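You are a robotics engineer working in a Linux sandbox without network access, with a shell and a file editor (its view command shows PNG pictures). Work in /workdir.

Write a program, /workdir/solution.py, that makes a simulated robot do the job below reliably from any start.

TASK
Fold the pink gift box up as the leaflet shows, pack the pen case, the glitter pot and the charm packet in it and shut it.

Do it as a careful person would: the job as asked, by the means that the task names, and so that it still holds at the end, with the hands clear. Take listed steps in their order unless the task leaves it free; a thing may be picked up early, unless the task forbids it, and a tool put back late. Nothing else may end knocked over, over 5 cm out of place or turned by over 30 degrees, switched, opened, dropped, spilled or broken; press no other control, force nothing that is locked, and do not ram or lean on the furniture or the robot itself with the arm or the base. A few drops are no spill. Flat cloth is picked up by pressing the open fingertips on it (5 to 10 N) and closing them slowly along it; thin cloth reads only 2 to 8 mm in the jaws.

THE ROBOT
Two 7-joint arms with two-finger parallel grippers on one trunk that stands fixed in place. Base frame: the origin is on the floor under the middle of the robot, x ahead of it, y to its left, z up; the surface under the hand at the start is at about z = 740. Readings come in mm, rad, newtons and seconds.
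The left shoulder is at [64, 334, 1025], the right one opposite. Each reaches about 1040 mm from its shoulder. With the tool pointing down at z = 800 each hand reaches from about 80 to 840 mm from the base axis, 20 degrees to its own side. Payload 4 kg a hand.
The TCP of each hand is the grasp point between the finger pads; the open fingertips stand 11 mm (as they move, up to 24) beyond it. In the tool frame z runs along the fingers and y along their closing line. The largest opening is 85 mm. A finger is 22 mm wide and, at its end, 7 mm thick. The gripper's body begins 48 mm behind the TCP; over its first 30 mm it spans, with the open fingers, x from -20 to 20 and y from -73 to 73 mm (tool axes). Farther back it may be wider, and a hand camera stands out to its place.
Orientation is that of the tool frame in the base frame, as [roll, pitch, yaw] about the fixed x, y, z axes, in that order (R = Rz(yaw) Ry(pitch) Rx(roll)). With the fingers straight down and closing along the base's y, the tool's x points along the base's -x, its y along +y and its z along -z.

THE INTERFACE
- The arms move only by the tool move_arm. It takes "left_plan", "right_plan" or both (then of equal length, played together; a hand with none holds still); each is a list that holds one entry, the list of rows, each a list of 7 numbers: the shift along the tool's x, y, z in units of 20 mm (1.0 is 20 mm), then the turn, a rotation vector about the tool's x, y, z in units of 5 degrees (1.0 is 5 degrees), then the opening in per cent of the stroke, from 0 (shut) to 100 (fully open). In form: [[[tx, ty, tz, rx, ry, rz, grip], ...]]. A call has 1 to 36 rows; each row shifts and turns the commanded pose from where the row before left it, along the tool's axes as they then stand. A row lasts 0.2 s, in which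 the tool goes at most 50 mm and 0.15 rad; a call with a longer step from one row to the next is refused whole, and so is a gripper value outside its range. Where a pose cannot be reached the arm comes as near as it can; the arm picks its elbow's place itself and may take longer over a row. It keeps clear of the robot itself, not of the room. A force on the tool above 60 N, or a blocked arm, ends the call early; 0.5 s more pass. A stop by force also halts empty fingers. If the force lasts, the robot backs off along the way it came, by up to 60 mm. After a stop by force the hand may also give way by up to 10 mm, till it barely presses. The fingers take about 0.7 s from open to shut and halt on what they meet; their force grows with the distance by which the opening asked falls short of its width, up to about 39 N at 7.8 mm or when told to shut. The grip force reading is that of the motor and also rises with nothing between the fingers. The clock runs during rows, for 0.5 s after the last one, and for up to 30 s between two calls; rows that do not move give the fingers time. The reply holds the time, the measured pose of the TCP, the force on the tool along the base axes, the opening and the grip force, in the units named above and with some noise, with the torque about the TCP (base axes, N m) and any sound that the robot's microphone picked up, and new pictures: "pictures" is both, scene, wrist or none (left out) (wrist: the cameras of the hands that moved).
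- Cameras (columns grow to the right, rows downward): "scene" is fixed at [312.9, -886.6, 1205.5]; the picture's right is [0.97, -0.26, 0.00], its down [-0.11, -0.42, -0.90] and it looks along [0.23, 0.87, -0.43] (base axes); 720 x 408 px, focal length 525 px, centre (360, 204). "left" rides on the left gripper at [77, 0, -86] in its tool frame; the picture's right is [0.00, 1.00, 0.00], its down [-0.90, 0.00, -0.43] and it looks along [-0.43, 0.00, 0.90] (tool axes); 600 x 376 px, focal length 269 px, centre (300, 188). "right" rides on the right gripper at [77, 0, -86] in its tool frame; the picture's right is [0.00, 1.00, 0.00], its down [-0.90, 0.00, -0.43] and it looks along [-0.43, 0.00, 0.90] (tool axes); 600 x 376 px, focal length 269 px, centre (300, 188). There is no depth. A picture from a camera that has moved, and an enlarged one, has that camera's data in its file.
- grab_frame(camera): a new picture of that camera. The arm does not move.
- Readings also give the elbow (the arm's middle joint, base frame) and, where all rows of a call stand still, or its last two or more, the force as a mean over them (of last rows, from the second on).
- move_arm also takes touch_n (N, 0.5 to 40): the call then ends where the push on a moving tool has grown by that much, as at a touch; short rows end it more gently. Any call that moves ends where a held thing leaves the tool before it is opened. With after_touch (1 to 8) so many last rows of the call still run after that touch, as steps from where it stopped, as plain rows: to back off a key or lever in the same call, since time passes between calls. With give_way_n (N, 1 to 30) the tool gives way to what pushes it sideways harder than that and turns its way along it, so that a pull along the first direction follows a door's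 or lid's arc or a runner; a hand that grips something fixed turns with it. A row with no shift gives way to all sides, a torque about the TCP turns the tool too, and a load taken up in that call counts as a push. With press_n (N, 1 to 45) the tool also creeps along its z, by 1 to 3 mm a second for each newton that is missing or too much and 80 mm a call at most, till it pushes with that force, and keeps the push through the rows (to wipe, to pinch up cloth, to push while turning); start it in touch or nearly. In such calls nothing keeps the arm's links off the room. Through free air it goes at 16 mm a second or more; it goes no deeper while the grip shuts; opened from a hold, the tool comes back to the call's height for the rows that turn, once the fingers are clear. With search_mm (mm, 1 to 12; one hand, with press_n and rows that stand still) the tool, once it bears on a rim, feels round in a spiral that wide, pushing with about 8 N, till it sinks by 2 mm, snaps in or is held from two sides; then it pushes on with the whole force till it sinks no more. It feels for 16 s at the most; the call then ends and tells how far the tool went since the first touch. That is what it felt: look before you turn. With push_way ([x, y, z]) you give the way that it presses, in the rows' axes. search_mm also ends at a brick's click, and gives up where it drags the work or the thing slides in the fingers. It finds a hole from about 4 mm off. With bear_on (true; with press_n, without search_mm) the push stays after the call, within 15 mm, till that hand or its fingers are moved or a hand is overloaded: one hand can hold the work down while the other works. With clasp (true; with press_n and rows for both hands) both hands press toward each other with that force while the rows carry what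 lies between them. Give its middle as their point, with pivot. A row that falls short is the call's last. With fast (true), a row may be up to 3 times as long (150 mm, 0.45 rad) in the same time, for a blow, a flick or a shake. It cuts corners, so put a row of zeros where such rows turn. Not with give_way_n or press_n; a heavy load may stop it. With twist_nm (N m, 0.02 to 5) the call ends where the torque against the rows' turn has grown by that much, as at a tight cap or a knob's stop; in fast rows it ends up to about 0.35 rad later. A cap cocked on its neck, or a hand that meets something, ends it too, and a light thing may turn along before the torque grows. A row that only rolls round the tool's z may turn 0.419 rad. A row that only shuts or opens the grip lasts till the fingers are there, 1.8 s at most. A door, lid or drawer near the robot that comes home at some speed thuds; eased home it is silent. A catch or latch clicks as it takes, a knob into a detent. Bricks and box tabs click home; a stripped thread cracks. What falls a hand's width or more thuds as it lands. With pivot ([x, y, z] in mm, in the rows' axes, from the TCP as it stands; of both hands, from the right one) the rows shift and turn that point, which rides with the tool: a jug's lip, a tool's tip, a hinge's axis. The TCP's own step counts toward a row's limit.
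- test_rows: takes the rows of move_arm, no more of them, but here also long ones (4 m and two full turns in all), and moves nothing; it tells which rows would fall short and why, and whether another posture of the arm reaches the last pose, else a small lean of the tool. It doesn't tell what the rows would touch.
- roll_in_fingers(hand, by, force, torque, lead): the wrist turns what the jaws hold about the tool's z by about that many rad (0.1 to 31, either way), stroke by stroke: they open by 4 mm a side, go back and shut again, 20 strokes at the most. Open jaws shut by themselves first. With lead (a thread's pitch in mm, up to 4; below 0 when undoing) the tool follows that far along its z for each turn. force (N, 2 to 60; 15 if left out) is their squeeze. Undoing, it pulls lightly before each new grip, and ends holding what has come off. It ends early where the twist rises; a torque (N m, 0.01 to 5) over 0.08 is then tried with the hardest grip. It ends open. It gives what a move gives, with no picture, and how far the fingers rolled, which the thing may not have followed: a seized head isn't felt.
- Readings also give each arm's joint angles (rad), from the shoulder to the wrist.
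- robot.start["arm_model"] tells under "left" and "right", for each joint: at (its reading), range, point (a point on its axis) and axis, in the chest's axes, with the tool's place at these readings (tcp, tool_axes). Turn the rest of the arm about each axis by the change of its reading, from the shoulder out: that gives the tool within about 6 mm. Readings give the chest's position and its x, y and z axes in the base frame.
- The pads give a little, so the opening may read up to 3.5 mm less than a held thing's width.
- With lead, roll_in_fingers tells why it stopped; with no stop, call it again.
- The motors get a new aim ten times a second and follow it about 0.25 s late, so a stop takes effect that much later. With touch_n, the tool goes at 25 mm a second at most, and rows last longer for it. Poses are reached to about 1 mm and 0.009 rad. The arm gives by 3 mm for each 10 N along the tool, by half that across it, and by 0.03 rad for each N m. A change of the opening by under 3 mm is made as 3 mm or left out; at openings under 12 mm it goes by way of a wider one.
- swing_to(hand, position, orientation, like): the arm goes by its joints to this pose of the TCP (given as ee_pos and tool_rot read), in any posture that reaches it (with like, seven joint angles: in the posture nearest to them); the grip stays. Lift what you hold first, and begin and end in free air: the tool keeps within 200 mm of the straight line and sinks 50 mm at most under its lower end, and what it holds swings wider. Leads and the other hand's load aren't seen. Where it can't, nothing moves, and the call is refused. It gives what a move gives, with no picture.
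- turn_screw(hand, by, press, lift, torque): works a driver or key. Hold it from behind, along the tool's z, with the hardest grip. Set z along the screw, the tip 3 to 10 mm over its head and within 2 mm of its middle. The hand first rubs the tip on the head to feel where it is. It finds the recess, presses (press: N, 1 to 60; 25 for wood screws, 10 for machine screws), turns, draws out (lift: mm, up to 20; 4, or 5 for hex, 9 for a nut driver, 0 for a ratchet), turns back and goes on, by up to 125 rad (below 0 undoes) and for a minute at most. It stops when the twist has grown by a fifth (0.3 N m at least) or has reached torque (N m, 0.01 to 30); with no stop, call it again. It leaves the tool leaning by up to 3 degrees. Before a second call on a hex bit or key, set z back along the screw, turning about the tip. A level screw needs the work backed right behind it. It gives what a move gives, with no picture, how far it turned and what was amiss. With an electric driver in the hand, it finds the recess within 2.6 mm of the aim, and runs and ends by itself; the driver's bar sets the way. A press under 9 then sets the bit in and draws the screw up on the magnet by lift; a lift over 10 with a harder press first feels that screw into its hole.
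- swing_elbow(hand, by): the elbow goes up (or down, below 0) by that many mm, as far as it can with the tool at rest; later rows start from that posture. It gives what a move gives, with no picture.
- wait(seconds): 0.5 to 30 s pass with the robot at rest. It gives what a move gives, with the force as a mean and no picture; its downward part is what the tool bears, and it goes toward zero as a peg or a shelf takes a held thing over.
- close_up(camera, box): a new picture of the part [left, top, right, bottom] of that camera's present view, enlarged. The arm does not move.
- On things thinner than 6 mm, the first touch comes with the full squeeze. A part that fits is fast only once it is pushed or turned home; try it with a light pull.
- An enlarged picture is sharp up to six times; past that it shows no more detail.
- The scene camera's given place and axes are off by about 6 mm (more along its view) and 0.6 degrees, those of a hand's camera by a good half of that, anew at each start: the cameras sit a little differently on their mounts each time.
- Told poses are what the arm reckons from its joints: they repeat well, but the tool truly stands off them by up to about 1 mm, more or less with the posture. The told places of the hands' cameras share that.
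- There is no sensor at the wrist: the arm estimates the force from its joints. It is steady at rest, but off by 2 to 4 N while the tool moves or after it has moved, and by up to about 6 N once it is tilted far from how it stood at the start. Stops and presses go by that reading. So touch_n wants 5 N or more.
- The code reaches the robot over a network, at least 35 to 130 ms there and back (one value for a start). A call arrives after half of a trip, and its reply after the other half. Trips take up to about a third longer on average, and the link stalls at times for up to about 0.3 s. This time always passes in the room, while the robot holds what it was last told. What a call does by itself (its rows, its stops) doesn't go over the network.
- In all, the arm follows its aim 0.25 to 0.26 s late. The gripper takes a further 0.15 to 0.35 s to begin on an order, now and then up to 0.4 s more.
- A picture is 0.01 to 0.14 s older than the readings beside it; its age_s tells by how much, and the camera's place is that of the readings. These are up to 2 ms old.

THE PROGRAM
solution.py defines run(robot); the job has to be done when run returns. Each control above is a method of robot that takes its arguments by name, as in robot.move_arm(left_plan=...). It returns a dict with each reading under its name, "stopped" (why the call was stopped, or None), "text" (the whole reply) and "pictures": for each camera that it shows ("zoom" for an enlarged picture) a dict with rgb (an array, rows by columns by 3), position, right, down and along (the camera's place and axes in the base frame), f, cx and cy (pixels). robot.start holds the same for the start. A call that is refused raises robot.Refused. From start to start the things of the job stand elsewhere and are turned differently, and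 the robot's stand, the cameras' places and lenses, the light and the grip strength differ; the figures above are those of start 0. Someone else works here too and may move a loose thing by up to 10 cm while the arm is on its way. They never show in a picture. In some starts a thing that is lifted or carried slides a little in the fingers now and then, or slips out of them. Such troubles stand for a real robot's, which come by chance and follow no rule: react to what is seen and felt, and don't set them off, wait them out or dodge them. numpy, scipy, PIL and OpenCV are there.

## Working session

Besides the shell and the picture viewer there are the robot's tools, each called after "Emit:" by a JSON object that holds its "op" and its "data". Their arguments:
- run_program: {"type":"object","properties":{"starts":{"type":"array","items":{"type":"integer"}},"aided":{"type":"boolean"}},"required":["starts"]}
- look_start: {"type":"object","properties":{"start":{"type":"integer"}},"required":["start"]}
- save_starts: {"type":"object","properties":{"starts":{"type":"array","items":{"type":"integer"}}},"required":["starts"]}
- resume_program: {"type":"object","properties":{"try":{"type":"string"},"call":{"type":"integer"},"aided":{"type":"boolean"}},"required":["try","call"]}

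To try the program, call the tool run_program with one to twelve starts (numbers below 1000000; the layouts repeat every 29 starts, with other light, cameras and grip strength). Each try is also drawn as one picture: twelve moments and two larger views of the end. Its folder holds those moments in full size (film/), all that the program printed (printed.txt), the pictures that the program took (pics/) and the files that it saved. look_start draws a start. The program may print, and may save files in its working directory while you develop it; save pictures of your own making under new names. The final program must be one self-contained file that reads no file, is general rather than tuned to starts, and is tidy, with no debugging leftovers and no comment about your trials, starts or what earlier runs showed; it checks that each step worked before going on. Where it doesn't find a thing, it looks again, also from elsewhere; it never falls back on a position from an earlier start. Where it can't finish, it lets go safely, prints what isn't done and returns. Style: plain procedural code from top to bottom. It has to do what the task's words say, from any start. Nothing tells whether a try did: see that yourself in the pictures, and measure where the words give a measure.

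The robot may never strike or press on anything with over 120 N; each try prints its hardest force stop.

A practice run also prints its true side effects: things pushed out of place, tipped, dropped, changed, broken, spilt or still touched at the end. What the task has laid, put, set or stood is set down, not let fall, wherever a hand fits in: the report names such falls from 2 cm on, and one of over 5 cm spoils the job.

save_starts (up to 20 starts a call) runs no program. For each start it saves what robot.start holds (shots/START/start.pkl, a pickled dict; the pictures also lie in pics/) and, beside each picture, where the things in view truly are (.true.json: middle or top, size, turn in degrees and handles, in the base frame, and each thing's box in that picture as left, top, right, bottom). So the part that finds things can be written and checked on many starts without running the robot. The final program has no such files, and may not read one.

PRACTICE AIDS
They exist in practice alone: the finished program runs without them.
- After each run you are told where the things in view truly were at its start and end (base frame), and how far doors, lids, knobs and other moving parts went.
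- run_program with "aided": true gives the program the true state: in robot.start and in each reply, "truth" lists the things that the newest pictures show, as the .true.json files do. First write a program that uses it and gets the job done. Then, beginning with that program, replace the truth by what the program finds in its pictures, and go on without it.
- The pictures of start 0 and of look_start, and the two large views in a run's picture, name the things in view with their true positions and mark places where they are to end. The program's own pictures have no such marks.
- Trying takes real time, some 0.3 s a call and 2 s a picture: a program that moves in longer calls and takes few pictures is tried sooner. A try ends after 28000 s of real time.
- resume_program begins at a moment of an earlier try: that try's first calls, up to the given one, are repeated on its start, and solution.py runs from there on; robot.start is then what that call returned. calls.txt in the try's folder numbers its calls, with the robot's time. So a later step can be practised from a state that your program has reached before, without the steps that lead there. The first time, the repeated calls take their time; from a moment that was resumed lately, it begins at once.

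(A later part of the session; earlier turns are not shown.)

```bash
cd /workdir && ls && cat src/p1.py && cat src/p3.py
```

```text
dev
final.py
pics
runs
shots
solution.py
src
src_041
start0
"""Fold the pink gift box, pack the pen case, the glitter pot and the charm packet, and shut it.

Lengths are in mm and angles in degrees. The box frame lies on the table under the middle of the
box's base, with u toward the lid, v to the left and z up. A hand is named by its side, +1 or -1.
A pose is the TCP's position, the tool's axes and the opening of the fingers.
"""
import itertools

import cv2
import numpy as np
from scipy.optimize import least_squares
from scipy.spatial.transform import Rotation

LEFT, RIGHT = 1, -1
BOTH = (LEFT, RIGHT)
NAME = {LEFT: "left", RIGHT: "right"}
U, V, Z = np.eye(3)
TABLE = 740.0
CARD = 2.8
STROKE = 85.0

robot = None
reading = {}                                    # the robot's latest reply
aim = {}                                        # each hand's commanded pose
mount = {hand: np.zeros(6) for hand in BOTH}    # how far each hand camera sits off its told place
box = {"x": 480.0, "y": 0.0, "yaw": 0.0}        # the box's place and the angle of each crease
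doubts = []                                     # the angles to try for creases worked on since the last look
items = {}                                      # the place of each thing to be packed


class Trouble(Exception):
    """A step did not work."""


# ---------------------------------------------------------------- geometry

def sin(angle):
    return np.sin(np.radians(angle))


def cos(angle):
    return np.cos(np.radians(angle))


def unit(vector):
    return vector / np.linalg.norm(vector)


def turn(axis, angle):
    return Rotation.from_rotvec(np.radians(angle) * axis).as_matrix()


def heading(angle):
    return cos(angle) * U + sin(angle) * V


def place(thing, points):
    """Points given in a thing's own frame, in the base frame."""
    return np.asarray(points, float) @ turn(Z, thing["yaw"]).T + [thing["x"], thing["y"], TABLE]


def local(thing, points):
    """Points given in the base frame, in a thing's own frame."""
    return (np.asarray(points, float) - place(thing, [0, 0, 0])) @ turn(Z, thing["yaw"])


def strip(start, end, half_width):
    return [(start, -half_width), (end, -half_width), (end, half_width), (start, half_width)]


def prism(outline, height):
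    return np.array([(u, v, z) for z in (0.0, height) for u, v in outline])


def cut_panels():
    """Each panel of the blank: its parent, a point of its crease, the way it extends, its outline."""
    panels = {
        "base": (None, (0, 0), U, strip(-76.7, 76.5, 91.6)),
        "front wall": ("base", (-76.7, 0), -U, strip(-76.7, -124.6, 93.0)),
        "wall top": ("front wall", (-124.6, 0), -U, strip(-124.6, -131.5, 89.0)),
        "inner wall": ("wall top", (-131.5, 0), -U, strip(-131.5, -177.0, 86.0)),
        "back wall": ("base", (76.5, 0), U, strip(76.5, 124.6, 91.5)),
        "lid": ("back wall", (124.6, 0), U, strip(124.6, 267.5, 87.5)),
        "lid flap": ("lid", (267.5, 0), U, [(267.5, -82), (307, -70.5), (307, 70.5), (267.5, 82)]),
    }
    side = [(-73.2, 91.6), (73.2, 91.6), (73.2, 139.6), (-73.2, 139.6)]
    front_ear = [(-73.2, 94), (-132.5, 94), (-132.5, 127), (-113, 137.5), (-73.2, 137.5)]
    back_ear = [(73.2, 95.5), (127.5, 95.5), (127.5, 127.5), (107.5, 137.5), (73.2, 137.5)]
    wing = [(130, 86.7), (137, 102), (147, 111), (175, 127), (245, 127), (260, 86.7)]
    for s, name in NAME.items():
        mirror = np.array([1, s])
        panels[f"{name} side"] = ("base", (0, s * 91.6), s * V, side * mirror)
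        panels[f"{name} front ear"] = (f"{name} side", (-73.2, 0), -U, front_ear * mirror)
        panels[f"{name} back ear"] = (f"{name} side", (73.2, 0), U, back_ear * mirror)
        panels[f"{name} lid wing"] = ("lid", (0, s * 86.7), s * V, wing * mirror)
    return panels


PANELS = cut_panels()

# Each thing to be packed: its colour, and its corners with the width to be gripped along v.
ITEMS = {
    "pen case": ("teal", prism(strip(-77.5, 77.5, 15), 19)),
    "glitter pot": ("purple", prism([(22 * cos(a), 22 * sin(a)) for a in range(0, 360, 30)], 21)),
    "charm packet": ("yellow", prism(strip(-25, 25, 25), 19)),
}

# Where each is to lie in the box, as (u, v).
SPOTS = {"pen case": (44, 0), "glitter pot": (-22, 38), "charm packet": (-22, -33)}


def box_solids(state):
    """The corners of each panel in the box frame, with the creases at the state's angles."""
    frames, solids = {None: (np.eye(3), np.zeros(3))}, []
    for name, (parent, crease_point, way, outline) in PANELS.items():
        axes, shift = frames[parent]
        pivot = np.array([*crease_point, CARD / 2])
        bend = turn(np.cross(way, Z), state.get(name, 0.0))
        frames[name] = (axes @ bend, shift + axes @ (pivot - bend @ pivot))
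        solids.append(prism(outline, CARD) @ frames[name][0].T + frames[name][1])
    return solids


# ---------------------------------------------------------------- moving

def tool(camera, way=U, lean=0.0):
    """Tool axes with the fingers down, the camera toward one side and the wrist leaning toward `way`."""
    z = -cos(lean) * Z - sin(lean) * unit(way)
    x = unit(camera - z * (camera @ z))
    return turn(Z, box["yaw"]) @ np.column_stack([x, np.cross(z, x), z])


def outward(hand, lean=0.0):
    """Tool axes with the camera and the wrist on the hand's own side, clear of the other hand."""
    return tool(hand * V, hand * V, lean)


def tip(point, axes, x=0.0, y=0.0, width=0.0):
    """The pose that brings the place (x, y) of the fingers' end to a point of the box frame."""
    beyond = np.sqrt(57 ** 2 - (width / 2 - 6) ** 2) - 32.7
    return place(box, point) - axes @ [x, y, beyond], axes, width


def against(point, way, axes):
    """The pose in which the shut fingertips, going along `way`, have just reached the point."""
    along = np.abs(turn(Z, box["yaw"]) @ way @ axes)
    return tip(np.asarray(point) - way * (11 * along[0] + 7 * along[1]), axes)


def shifted(hand, shift=(0, 0, 0), width=None):
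    """The hand's commanded pose, shifted along the box frame's axes."""
    position, axes, opening = aim[hand]
    return position + turn(Z, box["yaw"]) @ shift, axes, opening if width is None else width


def measured(hand):
    axes = Rotation.from_euler("xyz", reading[f"{NAME[hand]}_tool_rot"]).as_matrix()
    return np.array(reading[f"{NAME[hand]}_ee_pos"]), axes, aim[hand][2] if hand in aim else STROKE


def force(hand):
    """The force on the tool along the box frame's axes."""
    return np.array(reading[f"{NAME[hand]}_contact_force"]) @ turn(Z, box["yaw"])


def opening(hand):
    return reading[f"{NAME[hand]}_gripper_width"]


def note(reply):
    clicks = reading.get("clicks", 0) + reply["text"].count("click")
    reading.update(reply, clicks=clicks)


def rows_to(hand, poses, step):
    """The rows that take the hand through the poses in straight lines."""
    rows = []
    for goal, goal_axes, width in poses:
        position, axes, _ = aim[hand]
        twist = Rotation.from_matrix(axes.T @ goal_axes).as_rotvec(degrees=True)
        count = int(np.ceil(max(np.linalg.norm(goal - position) / step, np.linalg.norm(twist) / 8, 1)))
        for _ in range(count):
            shift = axes.T @ (goal - position) / count
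            rows.append([*(shift / 20).tolist(), *(twist / count / 5).tolist(), float(100 * width / STROKE)])
            axes = axes @ Rotation.from_rotvec(twist / count, degrees=True).as_matrix()
        aim[hand] = (goal, goal_axes, width)
    return rows


def move_hands(paths, step=40, still=0, **options):
    """Take each hand through its poses, at most `step` a row, and rest for `still` rows."""
    plans = {hand: rows_to(hand, poses, step) for hand, poses in paths.items()}
    length = max(len(rows) for rows in plans.values()) + still
    for rows in plans.values():
        rows += [[0.0] * 6 + rows[-1][6:]] * (length - len(rows))
    for first in range(0, length, 36):
        parts = {f"{NAME[hand]}_plan": [rows[first:first + 36]] for hand, rows in plans.items()}
        note(robot.move_arm(**parts, pictures="none", **options))
        if reading["stopped"] or "out of reach" in reading["text"]:
            aim.update({hand: measured(hand) for hand in plans})
            raise Trouble(f"a move ended early: {reading['stopped'] or 'out of reach'}")


def move(hand, poses, **options):
    move_hands({hand: poses}, **options)


def wait(seconds):
    note(robot.wait(seconds=seconds))


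def arm_tool(hand, joints):
    """The TCP's position and the tool's axes at these joint angles."""
    model = robot.start["arm_model"][NAME[hand]]
    position, axes = np.array(model["tcp"]), np.array(model["tool_axes"]).T
    bends = Rotation.from_rotvec(np.array(model["axis"]) * (joints - model["at"])[:, None]).as_matrix()
    for bend, point in zip(bends[::-1], model["point"][::-1]):
        position, axes = point + bend @ (position - point), bend @ axes
    chest = np.array(robot.start["chest axes"]).T
    return robot.start["chest position"] + chest @ position, chest @ axes


def posture(hand, pose):
    """Joint angles for the pose, elbow up and away from the limits, and how badly they serve."""
    low, high = np.array(robot.start["arm_model"][NAME[hand]]["range"]).T

    def misfit(joints):
        position, axes = arm_tool(hand, joints)
        twist = Rotation.from_matrix(axes @ pose[1].T).as_rotvec()
        strain = ((2 * joints - low - high) / (high - low)) ** 6
        return np.r_[(position - pose[0]) / 10, 30 * twist, 0.3 * joints[2], 0.3 * strain]

    best = min((least_squares(misfit, [0.6, 0.4, 0, 1.5, 0, 1.2, roll], bounds=(low, high), max_nfev=40)
                for roll in (-2, 2)), key=lambda result: result.cost)
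    return best.x, best.cost


def rise(hand, height=130):
    """Draw the hand straight up till its fingertips are that high over the table."""
    lift = TABLE + height + 24 - aim[hand][0][2]
    if lift > 5:
        move(hand, [shifted(hand, lift * Z)])


def travel(hand, pose):
    """Swing the empty hand through free air to a pose high over the table."""
    if np.allclose(np.c_[pose[:2]], np.c_[aim[hand][:2]], atol=0.01) and pose[2] == aim[hand][2]:
        return
    rise(hand)
    if abs(pose[2] - aim[hand][2]) > 1:
        move(hand, [shifted(hand, width=pose[2])])
    try:
        note(robot.swing_to(hand=NAME[hand], position=pose[0].tolist(), like=posture(hand, pose)[0].tolist(),
                            orientation=Rotation.from_matrix(pose[1]).as_euler("xyz").tolist()))
    except robot.Refused as refusal:
        raise Trouble(f"the {NAME[hand]} arm has no way there: {refusal}")
    aim[hand] = pose
    if reading["stopped"]:
        aim[hand] = measured(hand)
        raise Trouble(f"a swing ended early: {reading['stopped']}")


def take_views(hands):
    return [make_view(robot.grab_frame(camera=NAME[hand])["pictures"][NAME[hand]], hand) for hand in hands]


def go_to_look(hands, u, aside=110):
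    """Bring the hands high over their own sides of the box, their cameras on the place u along it."""
    square = turn(Z, -box["yaw"])
    for hand in hands:
        rise(hand)
    for hand in sorted(hands, key=lambda hand: hand * (aim[hand][0][1] - box["y"])):
        travel(hand, tip(u * U + square @ [0, hand * aside, 260], square @ outward(hand, 7 + aside / 14)))


def look(hands, u, aside=110):
    """Find the box anew, from other places too if need be. Tells how far it lies from where it was."""
    before = dict(box)
    for further in (0, -70, 70):
        go_to_look(hands, u + further, aside)
        if locate_box(take_views(hands)):
            return np.linalg.norm(local(before, place(box, [100, 0, 0])) - [100, 0, 0])
    raise Trouble("the box is not to be made out")


def hold(hand, point, axes, push, u):
    """Press the shut fingertips on a point of the box with that force, then look with the other hand."""
    point = np.array(point, float)
    travel(hand, against(point * [1, 1, 0] + 130 * Z, -Z, axes))
    move(hand, [against(point + 6 * Z, -Z, axes)], still=2, touch_n=10)
    rest = force(hand)
    move(hand, [against(point - 9 * Z, -Z, axes)], step=3, still=2)
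    for share in (0.7, 1.0, 1.0):
        correction = 0.5 * (force(hand) - rest - share * push * Z)
        move(hand, [shifted(hand, np.clip(correction, -10, 10))], step=4, still=2)
    if look([-hand], u) > 15:
        raise Trouble("the box has been moved")


def ease_off(hand):
    """Take a holding hand's force off along the way it was put on."""
    move(hand, [(measured(hand)[0] + 6 * Z, *aim[hand][1:])], step=8)


def let_go(hand):
    """Open fingers that hold something, take the hand's force off and lift the hand."""
    if opening(hand) > aim[hand][2] + 1:
        move(hand, [shifted(hand, width=min(opening(hand) + 15, STROKE))], still=4)
    ease_off(hand)
    rise(hand)


def finish_holding(hand, u):
    """Take the working hand away, then the one that holds the box, and look at the result."""
    go_to_look([hand], u)
    let_go(-hand)
    look(BOTH, u)
```

```bash
cd /workdir && cat src/p4.py && cat src/p5.py
```

```text
# ---------------------------------------------------------------- finding things and setting them out

def go_over(hand, x, y, height, camera):
    """Bring a hand over a place given in the base frame, its camera toward that heading."""
    travel(hand, tip(local(box, [x, y, TABLE + height]), tool(heading(camera - box["yaw"]))))


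def survey():
    """Find the blank, and from its outline in several pictures how the hand cameras really sit."""
    pictures = robot.start["pictures"]
    first = [make_view(pictures["scene"])] + [make_view(pictures[NAME[hand]], hand) for hand in BOTH]
    scan_box(first, 260, np.arange(-72, 73, 6) - box["yaw"])
    for _ in range(3):
        go_to_look(BOTH, 60)
        views = take_views(BOTH)
        scan_box(views, 150, range(-40, 41, 4))
        for hand in BOTH:
            go_over(hand, box["x"] - 30, box["y"] + hand * 190, 260, 0)
        views += take_views(BOTH)
        if fit_box(views, calibrate=True):
            return views
    raise Trouble("the flat box is not to be found")


def find_item(name, views):
    """Note the item's place, from the given pictures or else from new ones around the box."""
    near = items.get(name, {"x": box["x"], "y": box["y"], "yaw": 0.0})
    found = spot_item(name, near, 550, views)
    side = LEFT if near["y"] > box["y"] else RIGHT
    lookouts = [(hand, x, box["y"] + hand * y, hand * camera) for hand in (side, -side)
                for x, y, camera in ((400, 280, 0), (520, 250, 0), (470, 260, -60), (330, 330, 20), (480, 380, -30))]
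    for hand, x, y, camera in [(side, near["x"] - 20, near["y"], 0)] * (name in items) + lookouts:
        if not found:
            if np.linalg.norm(aim[-hand][0][:2] - [x, y]) < 280:
                go_to_look([-hand], 0, 300)
            go_over(hand, x, y, 250, camera)
            found = spot_item(name, {**near, "x": x, "y": y}, 400, take_views([hand]))
    if not found:
        raise Trouble(f"the {name} is not to be found")
    items[name] = found


def room(point, but=None):
    """How far a point of the base frame lies beside the nearest item."""
    return min(np.linalg.norm(np.maximum(np.abs(local(state, point)) - ITEMS[name][1].max(axis=0), 0)[:2])
               for name, state in items.items() if name != but)


def clear_lane():
    """The y nearest to the box's at which the fingers have room on both sides of the blank."""
    sides = np.concatenate([place(state, ITEMS[name][1])[:, 1] for name, state in items.items()])
    low = max(sides[sides < box["y"]], default=-np.inf) + 195
    high = min(sides[sides > box["y"]], default=np.inf) - 195
    return np.clip(box["y"], low, high) if low < high else (low + high) / 2


def carry_poses(hand, x, y):
    """The hand's poses while it takes the box along to (x, y) and turns it square to the robot."""
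    position, axes, width = aim[hand]
    count = int(np.hypot(x - box["x"], y - box["y"]) / 8 + abs(box["yaw"]) / 2) + 2
    stages = np.linspace([box["x"], box["y"], box["yaw"]], [x, y, 0.0], count + 1)[1:]
    return [(place({"x": sx, "y": sy, "yaw": yaw}, local(box, position)), turn(Z, yaw - box["yaw"]) @ axes, width)
            for sx, sy, yaw in stages]


def lies_at(x, y):
    return abs(box["x"] - x) < 10 and abs(box["y"] - y) < 15 and abs(box["yaw"]) < 5


def slide_blank(x, y):
    """Take the flat blank lightly by its side edges and slide it to (x, y), square to the robot."""
    if lies_at(x, y):
        return True
    u = max(range(-50, 51, 10), key=lambda u: min(50, *(room(place(box, [u, s * 158, 0])) for s in BOTH)) + u / 20)
    for hand in BOTH:
        travel(hand, tip([u, hand * 156, 130], tool(U)))
    expected = place(box, [100, 0, 0])
    if not fit_box(take_views(BOTH)) or np.linalg.norm(place(box, [100, 0, 0]) - expected) > 15:
        raise Trouble("the blank has been moved")
    move_hands({hand: [tip([u, hand * 156, 50], tool(U))] for hand in BOTH})
    move_hands({hand: [tip([u, hand * 156, 6], tool(U))] for hand in BOTH}, touch_n=10)
    move_hands({hand: [tip([u, hand * v, -1], tool(U)) for v in (156, 144)] for hand in BOTH}, step=4, still=1)
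    move_hands({hand: carry_poses(hand, x, y) for hand in BOTH}, still=1)
    box.update(x=x, y=y, yaw=0.0)
    move_hands({hand: [shifted(hand, hand * 10 * V), shifted(hand, [0, hand * 10, 30])] for hand in BOTH}, step=8)
    look(BOTH, 60)
    return lies_at(x, y)


def slide_tray(x, y):
    """Take the box by its finished front wall and slide it to (x, y), square to the robot."""
    if lies_at(x, y):
        return True
    hand = -near_hand()
    axes = outward(hand)
    travel(hand, tip([-73, 0, 130], axes, width=40))
    move(hand, [tip([-73, 0, 30], axes, width=40)], touch_n=10)
    move(hand, [shifted(hand, width=0)], still=3)
    if opening(hand) < 2:
        raise Trouble("the front wall is not in the fingers")
    move(hand, carry_poses(hand, x, y), still=1)
    move(hand, [shifted(hand, width=40)], still=3)
    box.update(x=x, y=y, yaw=0.0)
    look(BOTH, 100)
    return lies_at(x, y)


# ---------------------------------------------------------------- folding

def near_hand():
    """The hand on whose side the box lies: it has the reach for the far end, the other for the near end."""
    return LEFT if box["y"] > 0 else RIGHT


def finger_at(crease, way, axes, out, up):
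    """The pose with the fingers' side facing a crease, `out` from it along `way`, and their end `up` high."""
    return against(crease + out * way + (up + 7 * abs(axes[2, 1])) * Z, -way, axes)


def bite(hand, crease, way, length, axes):
    """Push the fingertips on a flat panel's edge hard enough to lift it by friction; gives the overlap."""
    move(hand, [finger_at(crease, way, axes, length + 6, 60)])
    move(hand, [finger_at(crease, way, axes, length + 6, 8)], still=2, touch_n=10)
    rest, depth = force(hand), 7.0
    move(hand, [finger_at(crease, way, axes, out, -1.5) for out in (length + 6, length - depth)], step=4, still=2)
    for _ in range(4):
        felt = force(hand) - rest
        missing = 15 - (felt @ way - 0.4 * max(felt[2], 0))
        if missing < 2:
            break
        depth += np.clip(0.6 * missing, 2, 5)
        move(hand, [finger_at(crease, way, axes, length - depth, -1.5)], step=3, still=2)
    return depth


def bend_up(hand, name, along, length, axes, top, dwell):
    """Lift a panel by its edge, bend it to `top` and keep it there, so that the crease takes a set."""
    _, point, way, _ = PANELS[name]
    crease = np.array([*point, 0.0]) + along

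    def swept(radius, angle, beside=0.0):
        return finger_at(crease, way, axes, radius * cos(angle) + beside * sin(angle),
                         radius * sin(angle) + beside * (1 - cos(angle)))

    if box.get(name, 0.0) < 20:
        depth = bite(hand, crease, way, length, axes)
        move(hand, [swept(length - depth, angle) for angle in np.linspace(0, 45, 13)], step=10)
        move(hand, [finger_at(crease, way, axes, length + 4, up) for up in (0.7 * (length - depth), 1)], step=8)
    else:
        move(hand, [finger_at(crease, way, axes, length + 6, up) for up in (60, 1)], step=20)
    move(hand, [swept(length - 10, angle) for angle in np.linspace(2, 90, 16)], step=6)
    over = [swept(length - 10, angle, CARD / 2) for angle in np.linspace(92, top, 2 + int((top - 92) / 9))]
    move(hand, over, step=12)
    wait(dwell)
    move(hand, over[::-1] + [finger_at(crease, way, axes, 28, up) for up in (length - 5, 70)], step=15)


def bend_ear(hand, end, top):
    """Sweep the front (-1) or back (+1) ear of the hand's upright side inward."""
    def swept(angle, radius=40, up=14):
        return tip([end * (73.2 + radius * cos(angle)), hand * (91.6 - radius * sin(angle)), up], outward(hand))

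    move(hand, [swept(-75, 48, 74), swept(-75, 48)])
    move(hand, [swept(angle) for angle in np.linspace(-60, top, 16)], step=15)
    wait(7)
    move(hand, [swept(angle) for angle in np.linspace(top - 15, 45, 6)] + [swept(45, up=74)], step=20)


def fold_side(hand):
    """Stand one side up and turn its two ears in, while the other hand holds the base."""
    side, front_ear, back_ear = (f"{NAME[hand]} {part}" for part in ("side", "front ear", "back ear"))
    ears = [{ear: range(-60, 96, 5)} for ear in (front_ear, back_ear)]
    hold(-hand, [0, -hand * 25, CARD], outward(-hand, 20), 38, 0)
    if box.get(side, 0.0) < 75:
        doubts.extend([{side: range(0, 111, 4)}, *ears])
        travel(hand, tip([0, hand * 150, 130], outward(hand)))
        bend_up(hand, side, 0 * U, 48, outward(hand), 175, 12)
        box.update({side: 88.0, front_ear: -40.0, back_ear: -40.0})
        look([hand], 0)
    if box[side] >= 75:
        doubts.extend(ears)
        travel(hand, tip([0, hand * 150, 130], outward(hand)))
        for ear, end, top in ((front_ear, -1, 142), (back_ear, 1, 138)):
            if box[ear] < 60:
                bend_ear(hand, end, top)
                box[ear] = 92.0
    finish_holding(hand, 0)
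    return box[side] >= 75 and box[front_ear] >= 60 and box[back_ear] >= 60


def raise_front(hand, v):
    """Lift the front wall by the inner wall's edge till it stands and the inner wall points inward."""
    crease, axes = np.array([-128, v, 0.0]), tool(U)
    travel(hand, tip([-170, v, 130], axes))
    if box.get("front wall", 0.0) < 25:
        depth = bite(hand, crease, -U, 49, axes)
        lifting = [(49 - depth + (depth - 4) * (angle / 65) ** 2, angle) for angle in np.linspace(0, 65, 18)]
        move(hand, [finger_at(crease, -U, axes, radius * cos(angle), radius * sin(angle))
                    for radius, angle in lifting], step=10)
    standing = [(np.interp(angle, [33, 60], [79, 77]), angle) for angle in np.linspace(33, 116, 21)]
    move(hand, [against([-76.7 - radius * cos(angle), v, 1.4 + radius * sin(angle)], U, axes)
                for radius, angle in standing], step=12)


def roll_inner_wall(hand, v):
    """Roll the inner wall down with one open finger, then pinch both walls so that the tabs pass."""
    facing = np.array([sin(156), 0, cos(156)])
    move(hand, [against([-45, v, 68.7], facing, tool(heading(hand * angle))) for angle in np.linspace(0, 90, 13)])
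    axes = outward(hand)

    def inner_pad(u, up, width):
        return tip([u, v, up], axes, y=hand * width / 2, width=width)

    move(hand, [inner_pad(-45, 71.2, width) for width in (10, 25, 40, 55, 70)], still=2)
    rolling = [inner_pad(-69.7 + radius * sin(angle) + 1.4 * cos(angle), 48.5 - radius * cos(angle) + 1.4 * sin(angle),
                         width) for angle, radius, width in np.linspace([90, 30, 70], [35, 41, 48], 9)]
    move(hand, [inner_pad(-42, 60, 70)] + rolling, step=15, still=2)
    for u, up, width in ((-50, 12, 36), (-54, 11, 26)):
        move(hand, [inner_pad(u, up, width)], step=3, still=2)
    for u, width in ((-69, 18), (-71, 10), (-73, 0)):
        move(hand, [(tip([u, v, 11], axes, width=15)[0], axes, width)], step=3, still=3)
    if opening(hand) < 2:
        raise Trouble("the front wall is not in the fingers")


def press_tabs(hand, push):
    """Press on the front wall's top with that force, to drive the tabs into their slots."""
    def over(up):
        return against([-73, hand * 60, up], -Z, outward(hand, 25))

    move(hand, [over(75), over(60)], still=3)
    rest = force(hand)
    for up in range(47, 26, -3):
        move(hand, [over(up)], step=3, still=2)
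        if force(hand)[2] - rest[2] > push:
            break
    wait(3)
    move(hand, [over(75)], step=15)


def fold_front():
    """Stand the front wall up and roll the inner wall over the ears till both tabs click home."""
    hand = -near_hand()
    hold(-hand, [35, -hand * 25, CARD], outward(-hand, 25), 38, -40)
    doubts.append({"front wall": range(0, 91, 15), "wall top": (0, 45, 90), "inner wall": (0, 20, 90)})
    raise_front(hand, hand * 25)
    roll_inner_wall(hand, hand * 25)
    ease_off(-hand)
    move(-hand, [shifted(-hand, 68 * Z)])
    for push in (28, 36, 42):
        # A loose pinch keeps the tabs over their slots and lets them slide.
        move(hand, [shifted(hand, width=8)], still=4)
        press_tabs(-hand, push)
        if reading["clicks"] >= 2:
            break
        move(hand, [shifted(hand, width=0)], still=6)
    for width in (16, 34):
        move(hand, [shifted(hand, width=width)], still=3)
    move(hand, [shifted(hand, 70 * Z)], step=10)
    box.update({"front wall": 90.0, "wall top": 90.0, "inner wall": 90.0})
    move(-hand, [shifted(-hand, [0, -hand * 70, 55])])
    look(BOTH, 0)
    return reading["clicks"] >= 2 and box["front wall"] >= 75


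def set_crease(hand, name, along, length, axes, way_in, top, dwell, least):
    """Bend a panel of the held lid, further each time, till it rests at the `least` angle or more."""
    for _ in range(3):
        if box.get(name, 0.0) >= least:
            break
        if box.get(name, 0.0) > 20:
            top = min(top + 1.6 * (least + 3 - box[name]), 176)
        doubts.append({name: range(0, 111, 3)})
        travel(hand, tip(way_in[0], axes))
        move(hand, [tip(point, axes) for point in way_in[1:]])
        bend_up(hand, name, along, length, axes, top, dwell)
        move(hand, [tip(point, axes) for point in way_in[::-1]])
        box[name] = least + 4.0
        look([hand], 170)
    return box[name] >= least


def fold_lid_panels(hand, with_flap):
    """Crease the hand's wing of the lid till it stands, and perhaps the flap, which is left springy."""
    wing = f"{NAME[hand]} lid wing"
    hold(-hand, [190, -hand * 25, CARD], outward(-hand, 20), 40, 170)
    way_in = [(210, hand * 145, 130), (210, hand * 145, 70)]
    done = set_crease(hand, wing, 210 * U, 40.3, outward(hand), way_in, 162, 10, 86)
    if with_flap:
        way_in = [(260, hand * 170, 130), (320, hand * 170, 70)]
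        done &= set_crease(hand, "lid flap", hand * 20 * V, 39.5, tool(U, hand * V, 10), way_in, 100, 5, 50)
    doubts.append({wing: range(0, 111, 3)})
    finish_holding(hand, 130)
    return done and box[wing] >= 86


def on_wing(hand, lean, angle, width=0.0):
    """The pose with the fingers astride the hand's wing when the back wall stands at that angle."""
    slope = 0.84 * angle
    point = [76.5 + 48 * cos(angle) + 70 * cos(slope) - 32 * sin(slope), hand * 86.7,
             1.4 + 48 * sin(angle) + 70 * sin(slope) + 32 * cos(slope)]
    return place(box, point), tool(U, U, lean - slope), width


def lift_lid():
    """Lift the lid by a wing, which breaks the crease of the back wall and spares the lid's own."""
    hand, lean = min(((hand, lean) for hand in BOTH for lean in (4, 14, 24)),
                     key=lambda way: max(posture(way[0], on_wing(*way, angle))[1] for angle in (0, 78)))
    hold(-hand, [-10, -hand * 30, CARD], outward(-hand, 20), 25, 120)
    doubts.append({"back wall": range(0, 70, 2)})
    travel(hand, tip([160, hand * 86.7, 130], tool(U), width=45))
    move(hand, [(place(box, [205, hand * 86.7, 85]), tool(U, U, lean), 45), on_wing(hand, lean, 0, 45)], still=1)
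    move(hand, [on_wing(hand, lean, 0)], still=3)
    move(hand, [on_wing(hand, lean, angle) for angle in np.linspace(3, 78, 20)], step=15)
    wait(6)
    move(hand, [on_wing(hand, lean, 78, 45)], still=4)
    move(hand, [shifted(hand, [-15, 0, 60]), (place(box, [120, hand * 150, 230]), tool(U), 45)])
    box["back wall"] = 26.0
    finish_holding(hand, 100)
    return box["back wall"] >= 14


def behind_lid(hand, angle, u=None, v=0):
    """The pose with the fingers' side on the lid's far edge when it stands at that angle, or at (u, v) beside it."""
    return tip([u or 76.5 + 190 * cos(angle), v, max(190 * sin(angle) - 25, 10)], tool(U, hand * V, 10), x=-11)


def push_lid_up(hand, top):
    """Bring the fingers in from the side, behind the lid and its flap, and push the lid up to that angle."""
    start = box["back wall"]
    behind = np.vstack(box_solids({**box, "lid flap": 45}))[:, 0].max() + 21
    travel(hand, behind_lid(hand, 90, 220, hand * 190))
    move(hand, [behind_lid(hand, start, behind, v) for v in (hand * 170, 0)])
    move(hand, [behind_lid(hand, angle) for angle in np.linspace(start + 3, top, 2 + int((top - start) / 6))], step=15)


def hold_rim(hand):
    """Hold the box by the front wall's outer rim, where the hand is out of the lid's way."""
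    hold(hand, [-81, 0, 47], tool(-U, -U, 17), 22, 80)


def stand_back_wall():
    """Push the lid and the back wall past upright, so that they stay raised by themselves."""
    hand = near_hand()
    hold_rim(-hand)
    doubts.append({"back wall": range(0, 100, 2)})
    push_lid_up(hand, 98)
    wait(8)
    move(hand, [behind_lid(hand, angle) for angle in np.linspace(90, 40, 7)], step=30)
    move(hand, [behind_lid(hand, 42, 250, v) for v in (0, hand * 170)] + [behind_lid(hand, 90, 220, hand * 190)])
    box["back wall"] = 44.0
    finish_holding(hand, 80)
    return box["back wall"] >= 30


# ---------------------------------------------------------------- packing

def grip_turn(name, hand):
    """The heading for the camera and the lean toward it with which the hand best takes the item."""
    state = items[name]
    length, width, _ = ITEMS[name][1].max(axis=0)
    between = 15 if len(ITEMS[name][1]) > 8 else 180 if length > width else 90
    turns = (state["yaw"] + np.arange(0, 360, between) + 180) % 360 - 180
    ease = -hand * 60 if length > width else 0

    def awkwardness(choice):
        camera, lean = choice
        centre = place(state, [0, 0, 4])
        fingers = [centre + side * (width + 16) * heading(camera + 90) for side in BOTH]
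        walls = [abs(np.max(np.abs(local(box, finger))[:2] - [74, 92])) - 4 for finger in fingers]
        space = min(*walls, *(room(finger, name) for finger in fingers))
        way = heading(camera - box["yaw"])
        strain = posture(hand, tip(local(box, centre), tool(way, way, lean)))[1]
        return max(22 - space, 0) + abs(camera - ease) / 30 + abs(lean) / 5 + 200 * strain

    return min(((camera, lean) for camera in turns if abs(camera - ease) <= 100 for lean in (0, 18, -18)),
               key=awkwardness)


def gripping(point, camera, lean, width):
    """The pose with the fingers' lowest corner as high as the point, and their middle over it."""
    way = heading(camera - box["yaw"])
    return tip(point + 11 * abs(sin(lean)) * Z, tool(way, way, lean), width=width)


def pick(name, hand):
    """Look at the item from close by and grip it. Gives the tool's lean."""
    width = 2 * ITEMS[name][1][:, 1].max()

    def over(height, gap):
        return gripping(local(box, place(items[name], height * Z)), camera, lean, gap)

    for _ in range(4):
        camera, lean = grip_turn(name, hand)
        travel(hand, over(150, STROKE))
        views = take_views([hand])
        move(hand, [over(65, STROKE)], still=1)
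        views += take_views([hand])
        found = spot_item(name, items[name], 80, views)
        if found and np.hypot(found["x"] - items[name]["x"], found["y"] - items[name]["y"]) < 12:
            break
        move(hand, [over(200, STROKE)], still=1)
        find_item(name, take_views([hand]))
    else:
        raise Trouble(f"the {name} does not keep its place")
    if len(ITEMS[name][1]) == 8:
        camera += (found["yaw"] - camera + 45) % 90 - 45
    items[name] = found
    move(hand, [over(60, width + 22), over(34, width + 22)], still=2)
    move(hand, [over(5, width + 22)], touch_n=10)
    move(hand, [(*over(5, width)[:2], width - 8)], still=4)
    if abs(opening(hand) - width + 2) > 5:
        raise Trouble(f"the {name} is not in the fingers")
    return lean


def holds(hand):
    return opening(hand) > aim[hand][2] + 2.5


def set_down(hand, pose):
    """Lower what is held till it bears, and let go of it there, unless it met something higher up."""
    try:
        move(hand, [pose], touch_n=8)
    except Trouble:
        if aim[hand][0][2] - pose[0][2] > 14:
            raise
    move(hand, [shifted(hand, width=pose[2] + 17)], still=4)
    move(hand, [shifted(hand, 70 * Z)], step=15)


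def carry_in(name, hand, lean):
    """Carry the gripped item in from the side, past the lid's wing, and set it on the box's floor.

    Where that fails, it is put back."""
    length, half_width, _ = ITEMS[name][1].max(axis=0)
    camera = -hand * 90 * (length > half_width)
    origin = aim[hand]

    def at(u, v, height):
        return *gripping(np.array([u, v, 5 + height]), box["yaw"] + camera, lean, 2 * half_width)[:2], origin[2]

    u, v, _ = local(box, place(items[name], [0, 0, 0]))
    way = [shifted(hand, 62 * Z)]
    if abs(v) > 90:
        way += [shifted(hand, [0, hand * max(190 - abs(v), 0), 62]), at(20, hand * 190, 62)]
    try:
        move(hand, way, step=25, still=1)
        look([-hand], 0, 200)
        way.append(at(*SPOTS[name], 62))
        move(hand, way[-1:], step=25, still=1)
        if not holds(hand):
            raise Trouble(f"the {name} has slipped from the fingers")
        set_down(hand, at(*SPOTS[name], CARD - 1.5))
    except Trouble:
        if holds(hand):
            move(hand, way[::-1], step=25)
            set_down(hand, origin)
        raise
    x, y, _ = place(box, [*SPOTS[name], 0])
    items[name] = {"x": x, "y": y, "yaw": box["yaw"] + camera}


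def lies_packed(name):
    """Whether the item lies within the box's walls and leaves room for the lid's wings."""
    corners = local(box, place(items[name], ITEMS[name][1]))
    return np.all(np.abs(corners[:, :2] - [1, 0]) < [73, 83.5])


def pack(name):
    """Put one item at its place on the box's floor, and see that it lies there."""
    hand = LEFT if items[name]["y"] > box["y"] else RIGHT
    go_to_look([-hand], 0, 200)
    carry_in(name, hand, pick(name, hand))
    views = take_views([hand])
    rise(hand, 200)
    views += take_views([hand])
    if not locate_box(views[1:] + take_views([-hand])):
        look(BOTH, 0)
    find_item(name, views)
    return lies_packed(name)


# ---------------------------------------------------------------- shutting

def on_lid(hand, slope):
    """The pose with the fingertips on the lid's outside when it has that slope, the back wall upright."""
    share = np.clip((slope - 100) / 30, 0, 1)
    out = np.interp(slope, [105, 140, 158], [112, 90, 65])
    point = [76.5 + out * cos(slope) + 1.4 * sin(slope), 0, 49.4 + out * sin(slope) - 1.4 * cos(slope)]
    return against(point, np.array([-sin(slope), 0, cos(slope)]), tool(U, hand * V + 1.5 * share * U, 10 + 8 * share))


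def on_flap(lid, flap):
    """The pose with the fingertips on the flap's outside, for these slopes of the lid and of the flap."""
    point = [76.5 + 143 * cos(lid) + 26 * cos(flap) + 1.4 * sin(flap), 0,
             49.4 + 143 * sin(lid) + 26 * sin(flap) - 1.4 * cos(flap)]
    return tip(point, tool(-U, -U, 12), x=-11)


def shut_lid():
    """Swing the lid over with one hand, tuck its flap behind the front wall with the other, press it home."""
    rear = near_hand()
    front = -rear
    hold_rim(front)
    front_axes, rear_axes = tool(-U, -U, 12), tool(U, rear * V, 10)
    doubts.extend([{"back wall": range(10, 91, 10), "lid": range(0, 91, 6)}, {"lid flap": range(48, 91, 6)}])
    push_lid_up(rear, 89)
    move(rear, [on_lid(rear, slope) for slope in np.linspace(95, 123, 8)], step=15, still=1)
    ease_off(front)
    move(front, [shifted(front, [-20, 0, 5]), tip([-105, 0, 105], front_axes, x=-11)], step=10)
    move(rear, [on_lid(rear, slope) for slope in np.linspace(126, 158, 13)], step=6, still=1)
    move(front, [on_flap(158, slope) for slope in np.linspace(195, 222, 5)], step=10, still=1)
    move(rear, [shifted(rear, [10, 0, 25])] + [tip([u, 0, up], rear_axes, x=-11) for u, up in ((95, 90), (90, 32))],
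         step=15)
    move(rear, [tip([77, 0, 32], rear_axes, x=-11)], step=4, still=1)
    move(front, [on_flap(158, slope) for slope in np.linspace(226, 276, 15)], step=10, still=1)
    move(front, [on_flap(slope, 276) for slope in np.linspace(160, 167, 5)], still=1)
    move(front, [shifted(front, [-18, 0, 2]), shifted(front, [-18, 0, 45])], step=6)
    move(front, [against([-40, 0, up], -Z, front_axes) for up in (100, 70)], step=10)
    move(front, [against([-40, 0, 50], -Z, front_axes)], step=3, still=2)
    wait(8)
    move(front, [against([-40, 0, 60], -Z, front_axes), against([-90, 0, 130], -Z, front_axes)], step=8)
    move(rear, [shifted(rear, 10 * U), shifted(rear, [40, 0, 100])], step=8)
    box.update({"back wall": 90.0, "lid": 90.0, "lid flap": 88.0})
    look(BOTH, 0)
    return box["back wall"] + box["lid"] >= 172


# ---------------------------------------------------------------- the job

def attempt(what, step, *arguments):
    """Do a step, and do it again from a fresh look until its own check passes."""
    for _ in range(3):
        try:
            if step(*arguments):
                return
            print(f"{what}: not right yet")
        except Trouble as trouble:
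            print(f"{what}: {trouble}")
            clear_hands()
            look(BOTH, 60)
    raise Trouble(f"could not {what}")


def clear_hands():
    """Let go with both hands and lift them, as far as that can be done."""
    for hand in BOTH:
        try:
            let_go(hand)
            rise(hand, 200)
        except Trouble as trouble:
            print(f"the {NAME[hand]} hand could not be lifted clear: {trouble}")


def run(the_robot):
    global robot
    robot = the_robot
    note(robot.start)
    aim.update({hand: measured(hand) for hand in BOTH})
    try:
        views = survey()
        edge = table_edge(views)
        for name in ITEMS:
            find_item(name, views[2:])
        farthest = place(box, np.vstack(box_solids(box)))[:, 0].max()
        lane = clear_lane()
        attempt("set the blank square", slide_blank, max(min(445, farthest - 310), edge + 195), lane)
        for hand in (RIGHT, LEFT):
            attempt(f"fold the {NAME[hand]} side and its ears", fold_side, hand)
        attempt("fold the front wall", fold_front)
        near = max(min(415, farthest - 340), edge + 80), lane
        attempt("draw the box nearer", slide_tray, *near)
        hand = near_hand()
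        attempt("crease one wing of the lid", fold_lid_panels, -hand, False)
        attempt("crease the other wing and the flap", fold_lid_panels, hand, True)
        attempt("lift the lid", lift_lid)
        attempt("stand the back wall up", stand_back_wall)
        for name in ITEMS:
            attempt(f"pack the {name}", pack, name)
        attempt("set the box square", slide_tray, *near)
        attempt("shut the lid", shut_lid)
    except Trouble as trouble:
        print(f"Not done: {trouble}")
        clear_hands()
```

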